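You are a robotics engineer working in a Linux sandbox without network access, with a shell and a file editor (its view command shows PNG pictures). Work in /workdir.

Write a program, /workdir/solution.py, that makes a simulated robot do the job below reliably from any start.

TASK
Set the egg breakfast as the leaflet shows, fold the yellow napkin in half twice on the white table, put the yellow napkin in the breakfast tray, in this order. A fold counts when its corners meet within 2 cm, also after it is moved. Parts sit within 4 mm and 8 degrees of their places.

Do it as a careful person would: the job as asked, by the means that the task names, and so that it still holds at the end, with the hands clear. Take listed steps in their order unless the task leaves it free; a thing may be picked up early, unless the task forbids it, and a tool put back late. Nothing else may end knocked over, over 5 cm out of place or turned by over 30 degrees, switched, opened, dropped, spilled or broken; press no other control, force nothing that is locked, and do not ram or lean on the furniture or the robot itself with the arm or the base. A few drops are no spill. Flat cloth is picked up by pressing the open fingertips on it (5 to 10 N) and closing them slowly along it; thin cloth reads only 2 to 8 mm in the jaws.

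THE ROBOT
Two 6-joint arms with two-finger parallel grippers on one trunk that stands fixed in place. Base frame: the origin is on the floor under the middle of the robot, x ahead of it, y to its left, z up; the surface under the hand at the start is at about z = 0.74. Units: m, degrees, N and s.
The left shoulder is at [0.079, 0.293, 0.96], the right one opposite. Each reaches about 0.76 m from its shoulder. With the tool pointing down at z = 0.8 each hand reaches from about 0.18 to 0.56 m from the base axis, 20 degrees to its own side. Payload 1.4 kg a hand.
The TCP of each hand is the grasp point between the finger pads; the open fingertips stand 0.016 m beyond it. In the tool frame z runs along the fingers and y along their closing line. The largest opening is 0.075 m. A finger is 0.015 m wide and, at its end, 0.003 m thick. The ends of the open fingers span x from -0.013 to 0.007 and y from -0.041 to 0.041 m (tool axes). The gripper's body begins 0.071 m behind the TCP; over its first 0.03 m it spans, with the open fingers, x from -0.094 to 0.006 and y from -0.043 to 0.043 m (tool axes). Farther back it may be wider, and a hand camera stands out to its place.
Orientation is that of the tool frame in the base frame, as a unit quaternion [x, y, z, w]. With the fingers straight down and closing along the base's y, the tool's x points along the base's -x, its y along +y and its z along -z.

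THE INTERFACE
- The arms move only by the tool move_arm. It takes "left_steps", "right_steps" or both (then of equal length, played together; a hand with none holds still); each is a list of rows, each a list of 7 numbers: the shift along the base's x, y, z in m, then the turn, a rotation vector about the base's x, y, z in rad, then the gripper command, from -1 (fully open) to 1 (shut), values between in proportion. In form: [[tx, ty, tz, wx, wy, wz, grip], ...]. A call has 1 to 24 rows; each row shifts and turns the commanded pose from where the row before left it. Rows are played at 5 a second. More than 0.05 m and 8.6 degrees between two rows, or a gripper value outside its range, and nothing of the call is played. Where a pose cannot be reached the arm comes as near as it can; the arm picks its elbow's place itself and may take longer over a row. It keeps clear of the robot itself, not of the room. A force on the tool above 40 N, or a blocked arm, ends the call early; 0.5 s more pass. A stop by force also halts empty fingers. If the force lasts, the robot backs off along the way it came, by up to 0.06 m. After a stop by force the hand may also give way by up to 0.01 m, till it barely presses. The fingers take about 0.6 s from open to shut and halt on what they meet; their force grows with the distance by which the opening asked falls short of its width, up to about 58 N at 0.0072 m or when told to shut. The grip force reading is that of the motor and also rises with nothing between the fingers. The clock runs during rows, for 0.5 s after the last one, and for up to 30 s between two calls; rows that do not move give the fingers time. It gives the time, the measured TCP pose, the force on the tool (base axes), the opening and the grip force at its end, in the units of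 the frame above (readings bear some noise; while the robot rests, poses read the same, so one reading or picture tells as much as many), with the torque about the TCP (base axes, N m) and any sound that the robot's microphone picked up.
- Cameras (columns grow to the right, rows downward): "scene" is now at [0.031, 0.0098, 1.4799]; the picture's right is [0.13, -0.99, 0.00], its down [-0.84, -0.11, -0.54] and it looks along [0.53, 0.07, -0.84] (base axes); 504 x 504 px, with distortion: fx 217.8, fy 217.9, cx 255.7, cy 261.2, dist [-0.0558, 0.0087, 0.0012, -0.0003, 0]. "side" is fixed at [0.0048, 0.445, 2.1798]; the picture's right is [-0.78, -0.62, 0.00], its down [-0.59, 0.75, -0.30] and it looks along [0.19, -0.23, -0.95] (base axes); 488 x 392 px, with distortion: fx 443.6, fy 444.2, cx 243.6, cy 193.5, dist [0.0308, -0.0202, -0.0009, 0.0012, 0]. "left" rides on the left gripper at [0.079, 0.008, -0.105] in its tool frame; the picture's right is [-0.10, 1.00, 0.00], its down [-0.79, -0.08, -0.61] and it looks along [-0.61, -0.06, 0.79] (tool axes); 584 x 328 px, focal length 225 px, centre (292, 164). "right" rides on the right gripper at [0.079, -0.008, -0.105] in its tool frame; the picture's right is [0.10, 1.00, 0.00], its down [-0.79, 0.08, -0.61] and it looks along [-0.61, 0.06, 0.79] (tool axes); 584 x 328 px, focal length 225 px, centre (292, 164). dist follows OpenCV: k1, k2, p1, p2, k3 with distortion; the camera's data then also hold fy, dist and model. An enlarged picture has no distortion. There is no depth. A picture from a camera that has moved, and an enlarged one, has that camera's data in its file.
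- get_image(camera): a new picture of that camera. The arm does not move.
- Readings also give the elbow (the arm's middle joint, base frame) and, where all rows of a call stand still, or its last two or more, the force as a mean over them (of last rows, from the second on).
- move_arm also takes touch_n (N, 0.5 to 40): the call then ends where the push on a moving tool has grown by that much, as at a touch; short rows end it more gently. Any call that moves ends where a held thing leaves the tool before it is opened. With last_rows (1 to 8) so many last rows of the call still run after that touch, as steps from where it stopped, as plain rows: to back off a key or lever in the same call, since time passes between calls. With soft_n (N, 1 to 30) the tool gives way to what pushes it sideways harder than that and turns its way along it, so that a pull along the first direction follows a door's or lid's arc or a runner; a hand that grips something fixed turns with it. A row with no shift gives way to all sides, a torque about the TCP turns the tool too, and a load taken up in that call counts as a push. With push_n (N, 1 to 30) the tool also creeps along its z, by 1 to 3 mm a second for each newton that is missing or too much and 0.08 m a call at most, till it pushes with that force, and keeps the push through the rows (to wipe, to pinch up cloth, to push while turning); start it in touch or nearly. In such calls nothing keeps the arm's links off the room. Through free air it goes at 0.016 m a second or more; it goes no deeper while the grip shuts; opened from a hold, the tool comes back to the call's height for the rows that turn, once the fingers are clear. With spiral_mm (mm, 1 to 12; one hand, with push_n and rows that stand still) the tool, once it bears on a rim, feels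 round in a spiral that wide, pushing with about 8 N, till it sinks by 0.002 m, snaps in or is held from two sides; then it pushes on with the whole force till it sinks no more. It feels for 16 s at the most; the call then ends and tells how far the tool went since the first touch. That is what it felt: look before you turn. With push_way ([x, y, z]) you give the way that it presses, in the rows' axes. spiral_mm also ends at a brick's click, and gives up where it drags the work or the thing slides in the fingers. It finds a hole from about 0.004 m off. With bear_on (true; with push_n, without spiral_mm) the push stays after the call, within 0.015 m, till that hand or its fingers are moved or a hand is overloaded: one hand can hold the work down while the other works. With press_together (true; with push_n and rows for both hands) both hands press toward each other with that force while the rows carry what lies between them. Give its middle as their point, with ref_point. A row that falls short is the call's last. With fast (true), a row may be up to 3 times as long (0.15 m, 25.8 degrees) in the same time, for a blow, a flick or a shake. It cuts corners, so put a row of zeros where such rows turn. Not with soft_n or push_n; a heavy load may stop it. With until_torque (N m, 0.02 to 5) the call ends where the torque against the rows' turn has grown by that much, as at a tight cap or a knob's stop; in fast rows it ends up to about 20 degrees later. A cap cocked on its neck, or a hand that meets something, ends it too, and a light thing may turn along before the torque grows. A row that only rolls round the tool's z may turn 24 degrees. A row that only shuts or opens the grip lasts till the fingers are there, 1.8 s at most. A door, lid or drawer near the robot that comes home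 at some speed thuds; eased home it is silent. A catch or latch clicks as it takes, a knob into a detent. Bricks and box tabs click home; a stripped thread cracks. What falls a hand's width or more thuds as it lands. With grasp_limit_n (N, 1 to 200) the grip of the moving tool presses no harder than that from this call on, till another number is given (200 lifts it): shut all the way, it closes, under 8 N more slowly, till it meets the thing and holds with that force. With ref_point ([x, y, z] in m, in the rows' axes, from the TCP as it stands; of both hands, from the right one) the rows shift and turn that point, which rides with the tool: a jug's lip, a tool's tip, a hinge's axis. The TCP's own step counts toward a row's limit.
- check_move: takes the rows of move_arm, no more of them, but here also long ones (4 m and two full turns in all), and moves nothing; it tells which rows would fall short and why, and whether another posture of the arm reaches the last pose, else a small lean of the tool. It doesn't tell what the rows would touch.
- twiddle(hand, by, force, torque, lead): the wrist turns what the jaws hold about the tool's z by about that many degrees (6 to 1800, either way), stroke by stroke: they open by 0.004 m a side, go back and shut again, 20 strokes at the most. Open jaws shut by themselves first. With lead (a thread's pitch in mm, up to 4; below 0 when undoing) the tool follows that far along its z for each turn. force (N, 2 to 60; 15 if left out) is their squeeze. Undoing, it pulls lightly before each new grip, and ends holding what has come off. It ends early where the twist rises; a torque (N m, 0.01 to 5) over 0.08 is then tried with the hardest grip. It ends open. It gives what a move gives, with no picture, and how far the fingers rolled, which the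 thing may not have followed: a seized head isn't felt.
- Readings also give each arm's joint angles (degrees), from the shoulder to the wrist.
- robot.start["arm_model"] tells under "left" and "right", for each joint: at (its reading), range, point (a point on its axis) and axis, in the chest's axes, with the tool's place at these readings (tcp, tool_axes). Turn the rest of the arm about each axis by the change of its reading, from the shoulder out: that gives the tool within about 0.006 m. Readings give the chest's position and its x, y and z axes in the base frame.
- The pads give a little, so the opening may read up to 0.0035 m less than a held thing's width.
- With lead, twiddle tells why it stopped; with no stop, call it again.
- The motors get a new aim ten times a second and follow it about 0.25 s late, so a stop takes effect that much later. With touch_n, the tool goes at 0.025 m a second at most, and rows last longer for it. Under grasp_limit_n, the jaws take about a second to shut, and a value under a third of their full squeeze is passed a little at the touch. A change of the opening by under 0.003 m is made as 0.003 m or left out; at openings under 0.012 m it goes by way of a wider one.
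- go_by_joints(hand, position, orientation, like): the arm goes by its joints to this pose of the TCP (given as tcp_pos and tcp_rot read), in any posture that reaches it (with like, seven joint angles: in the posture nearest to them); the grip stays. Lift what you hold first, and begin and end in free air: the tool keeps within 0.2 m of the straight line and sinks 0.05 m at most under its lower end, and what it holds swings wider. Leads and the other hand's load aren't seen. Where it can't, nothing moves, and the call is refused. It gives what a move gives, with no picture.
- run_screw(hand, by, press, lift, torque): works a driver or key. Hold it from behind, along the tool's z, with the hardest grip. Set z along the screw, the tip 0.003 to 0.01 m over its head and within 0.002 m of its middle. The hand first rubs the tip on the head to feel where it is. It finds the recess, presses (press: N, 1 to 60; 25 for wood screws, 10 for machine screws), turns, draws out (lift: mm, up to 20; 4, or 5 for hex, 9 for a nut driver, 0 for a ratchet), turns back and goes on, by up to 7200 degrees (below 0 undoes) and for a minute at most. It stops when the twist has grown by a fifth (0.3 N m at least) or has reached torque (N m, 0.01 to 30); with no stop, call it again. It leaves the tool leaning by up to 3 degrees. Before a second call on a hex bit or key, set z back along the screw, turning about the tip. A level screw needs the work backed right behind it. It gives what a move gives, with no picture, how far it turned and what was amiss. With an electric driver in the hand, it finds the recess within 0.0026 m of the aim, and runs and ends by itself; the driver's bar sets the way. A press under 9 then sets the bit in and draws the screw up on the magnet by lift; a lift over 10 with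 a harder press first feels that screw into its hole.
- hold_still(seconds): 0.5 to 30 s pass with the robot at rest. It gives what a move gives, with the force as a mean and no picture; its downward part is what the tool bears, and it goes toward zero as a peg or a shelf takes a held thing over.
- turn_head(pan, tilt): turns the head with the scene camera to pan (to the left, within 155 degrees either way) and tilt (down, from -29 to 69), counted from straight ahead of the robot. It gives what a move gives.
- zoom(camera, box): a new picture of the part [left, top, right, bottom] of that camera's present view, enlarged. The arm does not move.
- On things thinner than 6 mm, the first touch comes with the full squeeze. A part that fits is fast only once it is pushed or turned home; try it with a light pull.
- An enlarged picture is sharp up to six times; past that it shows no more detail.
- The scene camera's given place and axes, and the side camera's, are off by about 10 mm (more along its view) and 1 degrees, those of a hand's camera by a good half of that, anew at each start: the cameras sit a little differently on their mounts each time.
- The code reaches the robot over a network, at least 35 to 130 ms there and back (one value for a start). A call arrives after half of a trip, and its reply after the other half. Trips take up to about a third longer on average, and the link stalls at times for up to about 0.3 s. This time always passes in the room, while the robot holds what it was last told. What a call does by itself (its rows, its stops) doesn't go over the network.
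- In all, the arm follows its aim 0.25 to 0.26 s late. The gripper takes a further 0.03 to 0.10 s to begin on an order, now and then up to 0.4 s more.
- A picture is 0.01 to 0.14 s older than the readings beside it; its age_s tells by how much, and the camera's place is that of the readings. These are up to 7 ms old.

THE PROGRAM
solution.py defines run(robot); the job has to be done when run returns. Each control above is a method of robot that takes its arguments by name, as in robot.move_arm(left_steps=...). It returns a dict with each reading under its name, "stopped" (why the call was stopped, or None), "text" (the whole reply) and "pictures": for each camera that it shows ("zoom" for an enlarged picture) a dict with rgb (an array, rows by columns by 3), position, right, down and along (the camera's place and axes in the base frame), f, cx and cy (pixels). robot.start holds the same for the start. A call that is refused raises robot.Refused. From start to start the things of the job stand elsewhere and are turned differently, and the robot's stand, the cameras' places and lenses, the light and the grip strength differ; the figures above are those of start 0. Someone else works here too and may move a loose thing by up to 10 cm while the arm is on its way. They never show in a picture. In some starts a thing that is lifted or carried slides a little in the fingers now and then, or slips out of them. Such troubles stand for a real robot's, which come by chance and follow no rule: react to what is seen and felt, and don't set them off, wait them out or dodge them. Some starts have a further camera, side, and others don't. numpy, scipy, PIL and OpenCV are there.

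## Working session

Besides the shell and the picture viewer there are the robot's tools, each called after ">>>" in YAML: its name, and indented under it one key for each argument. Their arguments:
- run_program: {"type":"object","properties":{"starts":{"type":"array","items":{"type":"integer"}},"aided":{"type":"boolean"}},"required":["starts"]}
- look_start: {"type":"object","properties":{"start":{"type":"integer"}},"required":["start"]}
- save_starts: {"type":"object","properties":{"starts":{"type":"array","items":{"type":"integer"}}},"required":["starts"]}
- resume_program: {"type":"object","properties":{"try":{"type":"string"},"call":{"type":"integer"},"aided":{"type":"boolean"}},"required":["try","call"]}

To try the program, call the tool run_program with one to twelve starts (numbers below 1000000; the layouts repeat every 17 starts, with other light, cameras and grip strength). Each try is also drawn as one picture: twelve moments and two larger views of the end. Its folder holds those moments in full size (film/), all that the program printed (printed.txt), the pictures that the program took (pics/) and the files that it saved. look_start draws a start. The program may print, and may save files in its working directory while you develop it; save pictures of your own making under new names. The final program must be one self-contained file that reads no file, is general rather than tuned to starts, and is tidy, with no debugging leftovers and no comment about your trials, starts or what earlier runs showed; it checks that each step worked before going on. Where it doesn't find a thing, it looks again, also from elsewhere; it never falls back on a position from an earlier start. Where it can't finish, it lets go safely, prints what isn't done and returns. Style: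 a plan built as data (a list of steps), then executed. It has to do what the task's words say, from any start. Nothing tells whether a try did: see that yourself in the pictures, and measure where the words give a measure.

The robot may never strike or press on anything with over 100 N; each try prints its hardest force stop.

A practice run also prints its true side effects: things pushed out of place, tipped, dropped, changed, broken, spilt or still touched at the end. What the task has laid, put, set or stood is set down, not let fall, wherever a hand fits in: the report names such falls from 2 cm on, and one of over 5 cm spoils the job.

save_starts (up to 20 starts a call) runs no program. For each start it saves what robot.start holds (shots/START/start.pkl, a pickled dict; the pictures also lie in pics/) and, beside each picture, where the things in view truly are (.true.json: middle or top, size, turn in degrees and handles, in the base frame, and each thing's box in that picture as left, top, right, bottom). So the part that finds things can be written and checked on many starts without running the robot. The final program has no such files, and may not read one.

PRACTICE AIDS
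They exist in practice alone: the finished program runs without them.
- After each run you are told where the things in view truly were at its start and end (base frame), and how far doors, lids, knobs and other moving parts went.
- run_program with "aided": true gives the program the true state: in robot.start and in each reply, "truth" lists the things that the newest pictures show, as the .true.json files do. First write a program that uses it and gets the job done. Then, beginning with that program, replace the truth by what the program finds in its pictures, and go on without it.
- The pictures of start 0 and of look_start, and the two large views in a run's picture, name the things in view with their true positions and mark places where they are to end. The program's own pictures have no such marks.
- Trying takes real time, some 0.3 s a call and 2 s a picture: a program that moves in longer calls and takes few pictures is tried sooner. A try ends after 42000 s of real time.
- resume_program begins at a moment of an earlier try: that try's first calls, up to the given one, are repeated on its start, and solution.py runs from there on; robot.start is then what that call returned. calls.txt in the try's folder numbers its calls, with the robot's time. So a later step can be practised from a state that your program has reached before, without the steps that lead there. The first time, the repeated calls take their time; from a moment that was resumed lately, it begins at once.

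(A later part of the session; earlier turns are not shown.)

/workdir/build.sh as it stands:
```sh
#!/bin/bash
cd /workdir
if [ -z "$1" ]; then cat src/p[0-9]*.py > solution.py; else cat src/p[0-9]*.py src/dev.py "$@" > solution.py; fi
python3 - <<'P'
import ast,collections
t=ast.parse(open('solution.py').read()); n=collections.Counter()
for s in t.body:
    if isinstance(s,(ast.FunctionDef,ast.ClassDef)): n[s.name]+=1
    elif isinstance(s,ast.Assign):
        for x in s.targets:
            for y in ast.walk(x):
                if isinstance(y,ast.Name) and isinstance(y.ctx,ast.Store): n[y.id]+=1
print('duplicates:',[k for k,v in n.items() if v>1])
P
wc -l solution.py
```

```bash
cd /workdir && cat src/p8*.py src/dev.py src/x_parts.py src/e21.py
```

```text
# ---------------------------------------------------------------- setting the parts

class Part(Thing):
    """A thing to be set, with the grip force that it bears and what is known of its pose."""

    def __init__(self, name, shape, squeeze):
        super().__init__(shape, None)
        self.name, self.squeeze = name, squeeze
        self.doubt, self.score, self.seat, self.mistakes = None, 1.0, None, []


class Seat:
    """A place in the tray's frame.  A part enters it from `rim` above, and `hidden` of its height is then covered."""

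    def __init__(self, T, rim, hidden=0.0, play=1.0 * MM):
        self.pose, self.rim, self.hidden, self.play = T, rim, hidden, play


def hover(T):
    """The pose from which the hand looks at a thing, and goes straight to its grip at T."""
    return shifted(T, 25 * MM * Z - 35 * MM * T[:3, 2])


class Setter:
    """Finds the parts, and sets them in the tray with the right hand."""

    def __init__(self, cell, parts):
        self.cell, self.body, self.belief, self.arm = cell, cell.body, cell.belief, cell.body.right
        self.parts, self.view = parts, None
        cell.things += parts

    # ---- seeing

    def veil(self, picture, behind=None):
        """Rules out what the parts cover: all of them, or those that are nearer than one."""
        for part in self.parts:
            if part.pose is not None and part is not behind:
                if behind is None or norm(part.middle - picture.eye) < norm(behind.middle - picture.eye):
                    picture.block(part.surface, 1.5 * MM * picture.scale(part.middle))

    def survey(self):
        """Brings the tray's and the parts' poses up to date from the scene camera."""
        cell, belief = self.cell, self.belief
        cell.park(*self.body.arms)
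        tray = cell.tray_picture(belief.tray)
        self.veil(tray)
        belief.loosen_tray()
        if not belief.see_tray(None, [tray], 8 * MM):
            cell.find_tray()
            tray = cell.tray_picture(belief.tray)
        x, y = belief.tray[:2, 3]
        tray.blocked[:] = 0
        self.views = [tray, belief.look(None, box(x - 0.19, x + 0.2, y - 0.53, y - 0.11, TABLE, TABLE + 0.05))]
        for part in self.parts:
            if part.pose is not None:
                self.confirm(part)
        self.search(self.views)

    def view_of(self, part):
        """The scene picture that has a part nearest its middle."""
        return min(self.views, key=lambda p: np.abs(p.project(part.middle) / p.size - 0.5).max())

    def confirm(self, part):
        """Checks that a part is still where it was seen last; if not, it counts as lost."""
        picture = self.view_of(part)
        shape = Sunk(part.shape, part.seat.hidden) if part.seat else part.shape
        covered = any(other.seat and norm(other.middle[:2] - part.middle[:2]) < 0.01 and other.middle[2] > part.middle[2]
                      for other in self.parts if other.pose is not None) and part.seat
        if not covered:
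            fit = appraise(picture, picture.white() if picture is self.views[1] else self.cell.white, shape, part.pose,
                           part.doubt + spread(1.5 * MM, 1 * DEG))
            if fit.score > min(0.7 * part.score, 0.3 if part.seat else 0.5):
                part.pose, part.doubt = fit.pose, fit.covariance
            else:
                part.pose, part.seat = None, None

    def search(self, pictures):
        """Looks all over the pictures for the parts that are lost, and takes the clearest finds first."""
        lost = [part for part in self.parts if part.pose is None]
        nearest = self.belief.tray[0, 3] - TRAY.HALF[1] - 0.03
        finds = [(fit, shape) for shape in {part.shape for part in lost} for picture in pictures
                 for fit in scan(picture, picture.white() if picture is pictures[-1] else self.cell.white, shape, nearest)]
        for fit, shape in sorted(finds, key=lambda find: -find[0].score):
            part = next((part for part in lost if part.shape is shape and part.pose is None), None)
            if part and fit.score > 0.35:
                middle = apply(fit.pose, shape.middle)
                taken = [other.middle for other in self.parts if other.pose is not None] + part.mistakes
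                if all(norm(middle - place) > 0.03 for place in taken):
                    part.pose, part.doubt, part.score = fit.pose, fit.covariance, fit.score

    def close_up(self, points, margin):
        """An enlarged picture from the hand that holds the points with a margin."""
        return self.belief.look(self.arm, lattice(points[::5], box(*[-margin, margin] * 3)))

    def inspect(self, part):
        """Finds a part again from above it, in the stance that both cameras bear out."""
        picture, scene, shape = self.close_up(part.surface, 15 * MM), self.view_of(part), part.shape
        self.veil(picture, part)
        guesses = [part.pose]
        if isinstance(shape, Egg):
            guesses += [held_at(part.middle, T[:3, :3], shape.middle) for T in shape.stances()]
        afar = [Fit(shape, [scene], T, resting_doubt(shape, T, 5 * MM), 4 * MM, part.middle) for T in guesses]
        afar = sorted(afar, key=lambda fit: -fit.support)[:5]
        near = [seek(picture, shape, [fit.pose], fit.covariance + spread(4 * MM, 1 * DEG), 14 * MM) for fit in afar]
        _, fit = max(zip(afar, near), key=lambda fits: sum(fit.support - fit.strain / 300 for fit in fits))
        if fit.support < 0.3 or fit.count < 25:
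            part.mistakes.append(part.middle)
            part.pose = None
            raise Trouble(f'the {part.name} is not where it was seen')
        part.pose, part.doubt = fit.pose, fit.covariance

    def follow(self, part, reach, shape=None, margin=8 * MM):
        """Fits a standing part anew from the hand's camera, and returns the picture."""
        picture = self.close_up(part.surface, margin)
        self.veil(picture, part)
        fit = seek(picture, shape or part.shape, [part.pose], part.doubt + spread(2 * MM, 1 * DEG), reach)
        if fit.support < 0.25:
            part.pose = None
            raise Trouble(f'the {part.name} is not where it should be')
        part.pose, part.doubt = fit.pose, fit.covariance
        return picture

    def on_tray(self, part, picture):
        """Corrects a part's pose by the tray as it shows in the same picture."""
        before = picture.pose
        self.veil(picture)
        if self.belief.see_tray(self.arm, [picture], 5 * MM):
            part.pose = picture.pose @ inv(before) @ part.pose
            return True
        return False

    def sight(self, part, seat, first, hidden=-1.0):
        """Sees how the part lies in the fingers, and where that puts it over the tray."""
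        arm, shape = self.arm, Sunk(part.shape, hidden)
        part.pose = arm.pose @ arm.load.pose
        around = np.vstack([part.surface, apply(self.belief.tray @ seat.pose, box(*[-0.02, 0.02] * 2, 0, 0)).repeat(5, 0)])
        picture, tool = self.close_up(around, 12 * MM), arm.pose
        part.pose = tool @ arm.load.pose
        self.veil(picture, part)
        loose = isinstance(part.shape, Egg)
        doubt = spread(np.array([2, 0.6, 2]) * MM, np.array([1 + 2 * loose, 2.5, 1 + 2 * loose]) * DEG, tool)
        pad = apply(tool, 9 * MM * Z)
        fit = None if first else seek(picture, shape, [part.pose], doubt, 2 * MM, tool[:3, ::2].T[:2])
        if fit is None or fit.support < 0.7 * part.score:
            guesses = [nudge(np.r_[0, 0, 0, turn * DEG * tool[:3, 1]], pad) @ part.pose for turn in (0, -8, 8, -16, 16)]
            fit = seek(picture, shape, guesses, doubt, 10 * MM, tool[:3, ::2].T[:2])
        if fit.support < 0.25:
            raise Trouble(f'the {part.name} does not show in the fingers')
        part.pose, part.doubt, part.score = fit.pose, fit.covariance, fit.support
        arm.load.pose = inv(tool) @ fit.pose
        self.on_tray(part, picture)

    # ---- planning

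    def opening(self, part):
        return part.shape.width + 14 * MM

    def reach(self, part, T, hold, placing):
        """The best pose of the tool that has this hold on a part at T, and its cost."""
        arm, cell, best = self.arm, self.cell, (np.inf, None)
        without = [part] + [other for other in self.parts if other.seat and norm(other.middle[:2] - T[:2, 3]) < 0.01]
        for turned, cost in part.shape.turns(T, placing):
            U = turned @ hold
            margin = arm.margin(U)
            if margin > 1.5 * DEG and min(arm.margin(hover(U)), arm.margin(shifted(U, 0.04 * Z))) > 1.5 * DEG:
                q = arm.inverse(U)
                cost += (max(0, 12 * DEG - margin) / (4 * DEG)) ** 2 + (q[4] / (40 * DEG)) ** 2 + (q[5] / (70 * DEG)) ** 2
                if cost < best[0]:
                    room = min([cell.clearance(arm, blend(U, hover(U), s), self.opening(part), without)
                                for s in (0, 0.3, 1)] + [arm.guard(P) - 5 * MM for P in (U, hover(U))])
                    cost += (max(0, 9 * MM - room) / (2.5 * MM)) ** 2
                    if room > -1 * MM and cost < best[0]:
                        best = cost, U
        return best

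    def ways(self, part, T, placing):
        """For each hold, what reach gives, with the hold's own cost shared between picking and placing."""
        found = [self.reach(part, T, hold, placing) + (cost,) for hold, cost in part.shape.holds()]
        return [(cost + own / 2, U) for cost, U, own in found]

    def plan(self, part, seat):
        """The tool's poses for picking and placing a part, and the seat.

        A part that can't be brought to its seat in one grip is first laid in the tray's bed, the right way round.
        """
        def cheapest(picks, places):
            return min(((a[0] + b[0], a[1], b[1]) for a, b in zip(picks, places)), key=lambda way: way[0])

        tray = self.belief.tray
        picks, places = self.ways(part, part.pose, False), self.ways(part, tray @ seat.pose, True)
        best = cheapest(picks, places) + (seat,)
        if best[0] > 30:
            stances = part.shape.stances()
            for spot in lattice([-0.05 * X, 0.05 * X], np.array([-0.05, 0.05])[:, None] * Y) + TRAY.BED:
                for stance in stances[len(stances) % 12::len(stances) // 12]:
                    stop = Seat(shifted(stance, spot), 0, play=2 * MM)
                    later = min(self.reach(part, tray @ stop.pose, hold, False)[0] + cost if U is not None else cost
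                                for (hold, _), (cost, U) in zip(part.shape.holds(), places))
                    if later + 10 < best[0]:
                        cost, pick, place = cheapest(picks, self.ways(part, tray @ stop.pose, True))
                        best = min(best, (cost + later + 10, pick, place, stop), key=lambda way: way[0])
        if best[0] == np.inf:
            raise Trouble(f'there is no way to grip the {part.name}')
        return best[1:]

    # ---- doing

    def pick(self, part, seat):
        """Takes a part, and returns the seat and the tool's pose for placing it."""
        arm, body, opening = self.arm, self.body, self.opening(part)
        for _ in range(3):
            above = hover(self.plan(part, seat)[0])
            if norm(arm.target[:3, 3] - above[:3, 3]) > 0.012 or norm(rotvec(above @ inv(arm.target))) > 20 * DEG:
                self.withdraw()
                self.cell.travel({arm: self.raised(above, 0.045)}, {arm: opening})
                body.move({arm: arm.line(above, 0.09)}, rest=1)
                self.inspect(part)
        grip, place, seat = self.plan(part, seat)
        hold = inv(part.pose) @ grip
        body.move({arm: arm.line(hover(grip), 0.08) + arm.line(blend(grip, hover(grip), 0.15), 0.07, hover(grip))}, rest=1)
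        for _ in range(3):
            self.follow(part, 4 * MM)
            grip = held_at(apply(part.pose, part.shape.waist), self.square(part, grip), apply(inv(hold), part.shape.waist))
            if norm(grip[:3, 3] - arm.pose[:3, 3]) < 1.2 * MM:
                break
            body.adjust(arm, grip)
        held = inv(arm.pose) @ part.pose
        body.grip(arm, 0, 2, grasp_limit_n=part.squeeze)
        if not -5 * MM < arm.gap - part.shape.width < 3 * MM:
            raise Trouble(f'the {part.name} is not in the fingers')
        arm.load = Thing(part.shape, shifted(held, -apply(held, part.shape.waist)[1] * Y))
        return seat, place

    def square(self, part, T):
        """The tool's rotation, corrected so that the closing line lies across the part's axis."""
        axis = part.pose[:3, 0 if part.shape is SPOON else 2]
        return rot(between(T[:3, 1], unit(T[:3, 1] - (T[:3, 1] @ axis) * axis))) @ T[:3, :3]

    def raised(self, T, by):
        """A pose that much higher, drawn back as far as it takes to stay in reach."""
        back = unit((self.arm.base - T[:3, 3]) * [1, 1, 0])
        options = [shifted(T, by * Z + step * back) for step in np.arange(0, 0.05, 0.01)]
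        return next((U for U in options if self.arm.margin(U) > 2 * DEG), T)

    def withdraw(self):
        """Lifts the hand clear of the things if it is down among them."""
        arm = self.arm
        if arm.target[2, 3] < SAFE - 0.01:
            self.body.move({arm: arm.line(self.raised(arm.target, SAFE - arm.target[2, 3]), 0.1)})

    def carry(self, part, T):
        """Carries the part to the tool pose T, no higher than it takes to pass all else."""
        arm, routes = self.arm, []
        for height in (0.04, 0.06, 0.085, 0.11):
            lifts = [max(TABLE + height - apply(U, arm.load.surface)[:, 2].min(), least)
                     for U, least in ((arm.target, 0.025), (T, 0))]
            start, end = self.raised(arm.target, lifts[0]), self.raised(T, lifts[1])
            swing = arm.sweep(end, 0.14, start=start)
            room = min(min(self.cell.clearance(arm, U, part.shape.width, [part]), arm.guard(U)) for U in swing)
            routes.append((min(room, 12 * MM), arm.line(start, 0.07) + swing + arm.line(T, 0.08, end)))
            if room > 12 * MM:
                break
        self.body.move({arm: max(routes, key=lambda route: route[0])[1]}, rest=1)

    def steer(self, part, goal, turning, **options):
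        """Moves the hand so that the part comes from where it was just seen to the goal."""
        shift, turn = part.shape.miss(part.pose, goal)
        pivot = apply(part.pose, part.shape.waist if part.shape is SPOON else np.zeros(3))
        self.body.adjust(self.arm, nudge(np.r_[shift, turn * (norm(turn) > turning)], pivot) @ self.arm.pose, **options)

    def place(self, part, seat, T):
        """Lowers the part into its seat while the hand's camera watches both, and lets go."""
        def goal(height, aside=0):
            return shifted(self.belief.tray @ seat.pose, height * Z + aside)

        self.carry(part, shifted(T, (seat.rim + 22 * MM) * Z))
        self.sight(part, seat, True)
        self.steer(part, goal(seat.rim + 7 * MM), 0)
        outward = unit((T[:3, 3] - self.arm.base) * [1, 1, 0])
        for probe in (0, 1, -1, 0, 2, -2):
            ready = goal(seat.rim + 1.5 * MM, 0.7 * probe * MM * outward)
            for _ in range(5):
                self.sight(part, seat, False)
                shift, turn = part.shape.miss(part.pose, ready)
                if norm(shift[:2]) < 0.6 * seat.play and abs(shift[2]) < 1.2 * MM and norm(turn) < 2.5 * DEG:
                    break
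                self.steer(part, ready, 2 * DEG)
            self.steer(part, shifted(ready, -(seat.rim + 1.5 * MM) * Z), np.inf, speed=0.02, free=False)
            self.sight(part, seat, False, seat.hidden)
            left = -part.shape.miss(part.pose, goal(0))[0][2]
            if left < 2.5 * MM:
                break
            self.body.adjust(self.arm, shifted(self.arm.pose, (seat.rim + 3 * MM - left) * Z), free=False)
        self.let_go(part)
        part.seat, part.doubt = seat, part.doubt + spread(2 * MM, (8 if part.shape is SPOON else 3) * DEG)
        part.pose = goal(0)
        self.on_tray(part, self.follow(part, 5 * MM, Sunk(part.shape, seat.hidden), 25 * MM))

    def let_go(self, part):
        arm = self.arm
        arm.opening = arm.gap
        self.body.grip(arm, part.shape.width + 10 * MM, 3)
        arm.load, arm.goal = None, arm.q
        self.body.move({arm: arm.line(shifted(arm.pose, 0.012 * Z), 0.04) +
                        arm.line(hover(arm.pose), 0.07, shifted(arm.pose, 0.012 * Z))}, rest=1, free=False)

    def sits(self, part, seat):
        if part.pose is None or part.seat is not seat:
            return False
        shift, turn = part.shape.miss(part.pose, self.belief.tray @ seat.pose)
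        return norm(shift) < 3.2 * MM and norm(turn) < 6 * DEG

# ---- development only
import pickle, time, traceback, base64, zlib
np.set_printoptions(precision=2,suppress=True,linewidth=220,legacy='1.25')
def strip(r):
    return {a:(b if a!='pictures' else {c:{x:y for x,y in d.items() if x!='rgb'} for c,d in b.items()}) for a,b in r.items() if a!='text'}
class Recorder:
    def __init__(s,robot):
        s.robot=robot; s.start=robot.start; s.Refused=robot.Refused; s.log=[('start',{},strip(robot.start))]; s.truth={}; s.lines=[]; s.t=0; s.t0=time.time(); s.note(robot.start)
    def note(s,r):
        s.t=r.get('t',s.t)
        if 'truth' in r:
            s.seen=r['truth']
            for n in {t['name'] for t in r['truth']}: s.truth[n]=[t for t in r['truth'] if t['name']==n]
    def __getattr__(s,name):
        def call(**k):
            r=getattr(s.robot,name)(**k); s.log.append((name,k,dict(strip(r),text=r.get('text','')[:3000]))); s.note(r)
            odd=[l for l in r.get('text','').split('\n') if l.strip() and not l.startswith(('t:','left_','right_','chest','head','truth','picture','zoom','scene')) and 'joints allow' not in l]
            if odd and name not in ('zoom','get_image'): s.say('!!',name,' | '.join(odd)[:300])
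            return r
        return call
    def say(s,*a): s.lines.append(f'[{len(s.log)-1} t={s.t:.0f} r={time.time()-s.t0:.0f}] '+' '.join(map(str,a)))
def recorded(fn):
    def run(robot):
        rec=Recorder(robot)
        try: fn(rec)
        except Exception: print(traceback.format_exc()[-1500:])
        finally: pickle.dump(rec.log,open('log.pkl','wb')); pickle.dump(rec.__dict__.get('data'),open('data.pkl','wb')); open('log.txt','w').write('\n'.join(rec.lines)+'\n')
    return run
def mm(v): return np.round(np.asarray(v)*1000,1)
def true_pose(t): return pose([t['centre'][0],t['centre'][1],TABLE],rot(t['yaw']*DEG*Z))
SIG={0: [0.46, -0.02], 1: [0.444, -0.028], 2: [0.522, -0.155], 3: [0.502, -0.083], 4: [0.393, -0.063], 5: [0.479, -0.115], 6: [0.467, -0.162], 7: [0.455, -0.119], 8: [0.491, -0.028], 9: [0.526, -0.123], 10: [0.525, -0.217], 11: [0.406, -0.057], 12: [0.461, -0.113], 13: [0.41, -0.108], 14: [0.477, -0.071], 15: [0.404, -0.137], 16: [0.495, -0.242]}
def layout(robot):
    c=np.array(robot.truth['breakfast tray'][0]['centre'][:2]); return min(SIG,key=lambda i:norm(c-SIG[i]))
def ring(k,z=6,rim=6,hidden=7,play=.7): return Seat(pose([TRAY.RINGS[k][0],TRAY.RING_Y,z*MM]),rim*MM,hidden*MM,play*MM)
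def job():
    return [(Part('egg cup',CUP,20),ring(0)),(Part('egg cup',CUP,20),ring(3)),(Part('salt shaker',SALT,20),ring(1)),(Part('pepper shaker',PEPPER,20),ring(2)),
      (Part('brown boiled egg',BROWN_EGG,10),ring(0,32,4,19,2)),(Part('white boiled egg',WHITE_EGG,10),ring(3,32,4,19,2)),(Part('wooden egg spoon',SPOON,15),Seat(pose([0,.08,.014]),5*MM,-1,1.6*MM))]
def nearest_truth(robot,part):
    return min(robot.truth[part.name],key=lambda t:norm(np.array(t['centre'])-part.middle))
def tilt_of(T): return np.arccos(np.clip(T[2,2],-1,1))/DEG
def versus(robot,c,part):
    """estimate and truth in the tray frame"""
    if part.pose is None: return 'none'
    t=nearest_truth(robot,part); tr=apply(inv(true_pose(robot.truth['breakfast tray'][0])),t['centre']); es=apply(inv(c.belief.tray),part.middle)
    return f"err{mm(es-tr).tolist()} tilt {tilt_of(part.pose):.0f}/{t['tilt']}"
def spy(robot,c,S):
    robot.data=[]; look=c.belief.look; R=c.body.right; S.fits=[]; S.label=''
    def keep(*k):
        p=look(*k); robot.data.append(dict(call=len(robot.log)-1,label=S.label,camera=p.pose,tool=R.pose,gap=R.gap,tray=c.belief.tray,parts=[(q.name,q.pose,q.seat is not None) for q in S.parts],truth=dict(robot.truth),hand=k[0] is not None)); return p
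    c.belief.look=keep; g=globals(); seek0=g['seek']
    def seek1(*a,**k): f=seek0(*a,**k); S.fits.append(f); return f
    g['seek']=seek1; see=c.belief.see_tray
    def see1(*a): S.trayfit=see(*a); return S.trayfit
    c.belief.see_tray=see1
    def wrap_(name):
        f=getattr(S,name)
        def h(part,*a,**k):
            S.fits=[]; S.trayfit=None; S.label=name+' '+part.name; n=len(robot.data)
            try: return f(part,*a,**k)
            finally:
                if len(robot.data)>n: robot.data[-1].update(result=part.pose,load=R.load and R.load.pose,part=part.name)
                more=''
                if name=='sight' and part.pose is not None:
                    sh,tu=part.shape.miss(part.pose,c.belief.tray@a[0].pose); more=f'off{mm(-sh).tolist()} {norm(tu)/DEG:.1f}d held{mm(apply(R.load.pose,part.shape.waist)).tolist()} F{R.force[2]}'
                if name=='follow' and part.pose is not None: more=f'tool{mm(apply(inv(R.pose),apply(part.pose,part.shape.waist))).tolist()}'
                robot.say(' ',name,[round(x.support,2) for x in S.fits],'T%.2f'%S.trayfit.support if S.trayfit else '',versus(robot,c,part),more)
        setattr(S,name,h)
    for n in ('inspect','follow','sight','on_tray'): wrap_(n)
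@recorded
def run(robot):
    c=Cell(robot); L,R=c.body.arms; J=job(); S=Setter(c,[p for p,s in J]); spy(robot,c,S); b=c.belief
    c.park(L,R); c.find_tray(); T=true_pose(robot.truth['breakfast tray'][0]); robot.say('tray',mm(motion(b.tray@inv(T),T[:3,3])))
    x,y=b.tray[:2,3]; b.look(None,box(x+.2,x+.3,y-.27,y+.27,TABLE,TABLE+.26))
    robot.say('calib',c.calibrate(R,VIEWS),'tray',mm(motion(b.tray@inv(T),T[:3,3])))
    def survey():
        S.label='survey'; S.withdraw(); S.survey(); bad=[]
        for p in S.parts:
            e=None if p.pose is None else norm(np.array(nearest_truth(robot,p)['centre'])-p.middle)
            if e is None or e>.02:
                ts=robot.truth[p.name]; t=max(ts,key=lambda t:min([norm(np.array(t['centre'])-q.middle) for q in S.parts if q is not p and q.pose is not None])); bad.append((p.name,e and round(e*1e3)))
                p.pose=pose(np.array(t['centre'])-p.shape.middle,rot(t['yaw']*DEG*Z)); p.doubt=spread(3*MM,2*DEG)
        robot.say('survey',[(round(p.score,2),int(1e3*norm(np.array(nearest_truth(robot,p)['centre'])-p.middle)),int(tilt_of(p.pose)),'S'*bool(p.seat)) for p in S.parts],'WRONG' if bad else '',bad or '')
    survey()
    for part,seat in J:
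        for attempt in range(3):
            try:
                robot.say('==',part.name); part.seat=None; s,T=S.pick(part,seat); robot.say('picked gap',mm(R.gap),'tilt',round(tilt_of(R.pose@pose(rotation=rot(np.pi*X)))),'q',(R.q/DEG).round().tolist(),'place q',(R.joints(T)/DEG).round().tolist(),'via' if s is not seat else '')
                S.place(part,s,T)
            except Trouble as e:
                robot.say('TROUBLE',e)
                if R.load or R.opening==0: S.let_go(part)
                part.pose=None
            survey(); t=nearest_truth(robot,part); robot.say('RESULT',part.name,S.sits(part,seat),mm(apply(inv(true_pose(robot.truth['breakfast tray'][0])),t['centre'])-apply(seat.pose,part.shape.middle)).tolist(),t['tilt'],round(t['yaw']-robot.truth['breakfast tray'][0]['yaw']),'tray',robot.truth['breakfast tray'][0]['centre'][:2])
            if S.sits(part,seat) or (part.seat is seat and attempt>0): break
```

```bash
cd /workdir && ./build.sh src/x_cloth.py src/x_parts.py src/e21.py && grep -n "^def \|^class \|^[A-Z_]* *=" src/x_cloth.py
```

```text
duplicates: []
1703 solution.py
1:VIEWS=[(0,10,0,.42),(35,10,-15,.38),(-30,25,10,.34)]
2:def setup(robot,sides):
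13:def corners(robot): return np.array(robot.truth['yellow napkin'][0]['own_corners'])
14:def shot(c,label='',around=None):
19:def st(arm): return f'z{mm(arm.pose[2,3]-TABLE)} F{arm.force[2]} g{mm(arm.gap)}'
20:def pairs(K): return 'd01 %d d23 %d d03 %d d12 %d'%tuple(1000*norm(K[i,:2]-K[j,:2]) for i,j in ((0,1),(2,3),(0,3),(1,2)))
21:def virtual(c):
25:def hand(k):
27:def poses(ks): return {a:hand(k) for a,k in ks.items()}
28:def stance(c,wish,opening,flat=False,start=None):
48:def route(c,first,wishes,opening=4*MM):
53:def through(ks,speed):
58:def go(c,first,wishes,speed=.08,label='go',rest=0,opening=4*MM):
65:def pair(c,M,z,h,half,tilts=(0,0),leans=(0,0)):
67:def moved(ks,by): return {a:k+np.r_[by,0,0,0] for a,k in ks.items()}
68:def press(body,Ts,force):
74:def unload(body,Ts,by):
77:def close(body,arms,to,step=7*MM):
80:def pinch(c,ks,force=8,stages=(.055,),opening=OPEN,look=False):
95:def let_go(c,k,way,by=.05):
98:def lift_and_lay(c,k,end,h2,way,leans,shots,hang=.14,widen=0,drag=.03,floor=0.):
108:def tips(c,a,r=.05): return apply(a.pose,box(-.03,.03,-r,r,-.02,.016))
109:def eyes(c,arms,r=.05):
111:def k3(robot): return mm(corners(robot)-[0,0,TABLE]).round().astype(int).tolist()
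112:def offs(K): return ' '.join(f'{i}{j}:{mm(K[i]-K[j]).round().astype(int).tolist()}' for i,j in ((0,3),(1,2),(0,1),(3,2)) if norm(K[i]-K[j])<.12)
113:def slide(c,a,p,q,yaw,force=4):
```

>>> run_program:
  starts: [51,59]
  aided: true

```text
start 51: the program ran to its end; ended at 815 s after 605 calls; force stops 1, the hardest at 40 N; side effects: none; picture: runs/024_start51/film.png
truly, at the start (base frame, m): breakfast tray middle [0.46, -0.02, 0.751], turned -96.0 degrees; egg cup middle [0.412, -0.222, 0.765], turned -91.0 degrees; brown boiled egg middle [0.511, -0.377, 0.768], turned -163.0 degrees; egg cup middle [0.43, -0.411, 0.761], turned 118.0 degrees; white boiled egg middle [0.487, -0.224, 0.776], turned -91.0 degrees; salt shaker middle [0.562, -0.225, 0.772], turned -91.0 degrees; pepper shaker middle [0.561, -0.293, 0.772], turned -91.0 degrees; wooden egg spoon middle [0.331, -0.256, 0.756], turned -91.0 degrees; yellow napkin middle [0.44, 0.291, 0.742], its own corners [[0.619, 0.115, 0.74], [0.62, 0.469, 0.74], [0.26, 0.465, 0.74], [0.259, 0.116, 0.74]], 100% lying open; white table top [0.596, -0.19, 0.74], turned 90.0 degrees; breakfast tray top [0.403, -0.014, 0.746], turned -96.0 degrees; egg cup tray middle [0.436, -0.257, 0.748], turned -91.0 degrees
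truly, at the end (base frame, m): breakfast tray middle [0.46, -0.02, 0.751], turned -96.0 degrees; egg cup middle [0.601, 0.048, 0.767], turned -66.0 degrees; brown boiled egg middle [0.6, 0.046, 0.801], turned -110.0 degrees; egg cup middle [0.584, -0.118, 0.767], turned 160.0 degrees; white boiled egg middle [0.581, -0.119, 0.802], turned -74.0 degrees; salt shaker middle [0.605, 0.001, 0.768], turned -63.0 degrees; pepper shaker middle [0.574, -0.039, 0.767], turned 162.0 degrees; wooden egg spoon middle [0.54, -0.028, 0.759], turned -97.0 degrees; yellow napkin middle [0.44, 0.291, 0.742], its own corners [[0.619, 0.115, 0.74], [0.62, 0.469, 0.74], [0.26, 0.465, 0.74], [0.259, 0.116, 0.74]], 100% lying open; white table top [0.596, -0.19, 0.74], turned 90.0 degrees; breakfast tray top [0.403, -0.014, 0.746], turned -96.0 degrees

start 59: the program ran to its end; ended at 780 s after 653 calls; force stops 0; side effects: none; picture: runs/024_start59/film.png
truly, at the start (base frame, m): breakfast tray middle [0.491, -0.028, 0.751], turned -93.0 degrees; egg cup middle [0.416, -0.246, 0.765], turned -81.0 degrees; brown boiled egg middle [0.512, -0.378, 0.763], turned 29.0 degrees; egg cup middle [0.426, -0.313, 0.765], turned -81.0 degrees; white boiled egg middle [0.49, -0.234, 0.776], turned -81.0 degrees; salt shaker middle [0.564, -0.223, 0.772], turned -81.0 degrees; pepper shaker middle [0.574, -0.29, 0.772], turned -81.0 degrees; wooden egg spoon middle [0.342, -0.292, 0.756], turned -81.0 degrees; yellow napkin middle [0.48, 0.325, 0.742], its own corners [[0.667, 0.157, 0.74], [0.651, 0.511, 0.74], [0.292, 0.491, 0.74], [0.307, 0.142, 0.74]], 100% lying open; white table top [0.596, -0.19, 0.74], turned 90.0 degrees; breakfast tray top [0.434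, -0.024, 0.746], turned -93.0 degrees; egg cup tray middle [0.445, -0.276, 0.748], turned -81.0 degrees
truly, at the end (base frame, m): breakfast tray middle [0.503, -0.017, 0.751], turned -98.0 degrees; egg cup middle [0.646, 0.049, 0.767], turned -45.0 degrees; brown boiled egg middle [0.649, 0.05, 0.801], turned 176.0 degrees; egg cup middle [0.625, -0.117, 0.767], turned -65.0 degrees; white boiled egg middle [0.627, -0.117, 0.801], turned -58.0 degrees; salt shaker middle [0.651, 0.005, 0.769], turned -53.0 degrees; pepper shaker middle [0.649, -0.041, 0.771], turned -41.0 degrees; wooden egg spoon middle [0.581, -0.027, 0.759], turned -96.0 degrees; yellow napkin middle [0.48, 0.325, 0.742], its own corners [[0.667, 0.157, 0.74], [0.651, 0.511, 0.74], [0.292, 0.491, 0.74], [0.307, 0.142, 0.74]], 100% lying open; white table top [0.596, -0.19, 0.74], turned 90.0 degrees; breakfast tray top [0.446, -0.009, 0.746], turned -98.0 degrees
```

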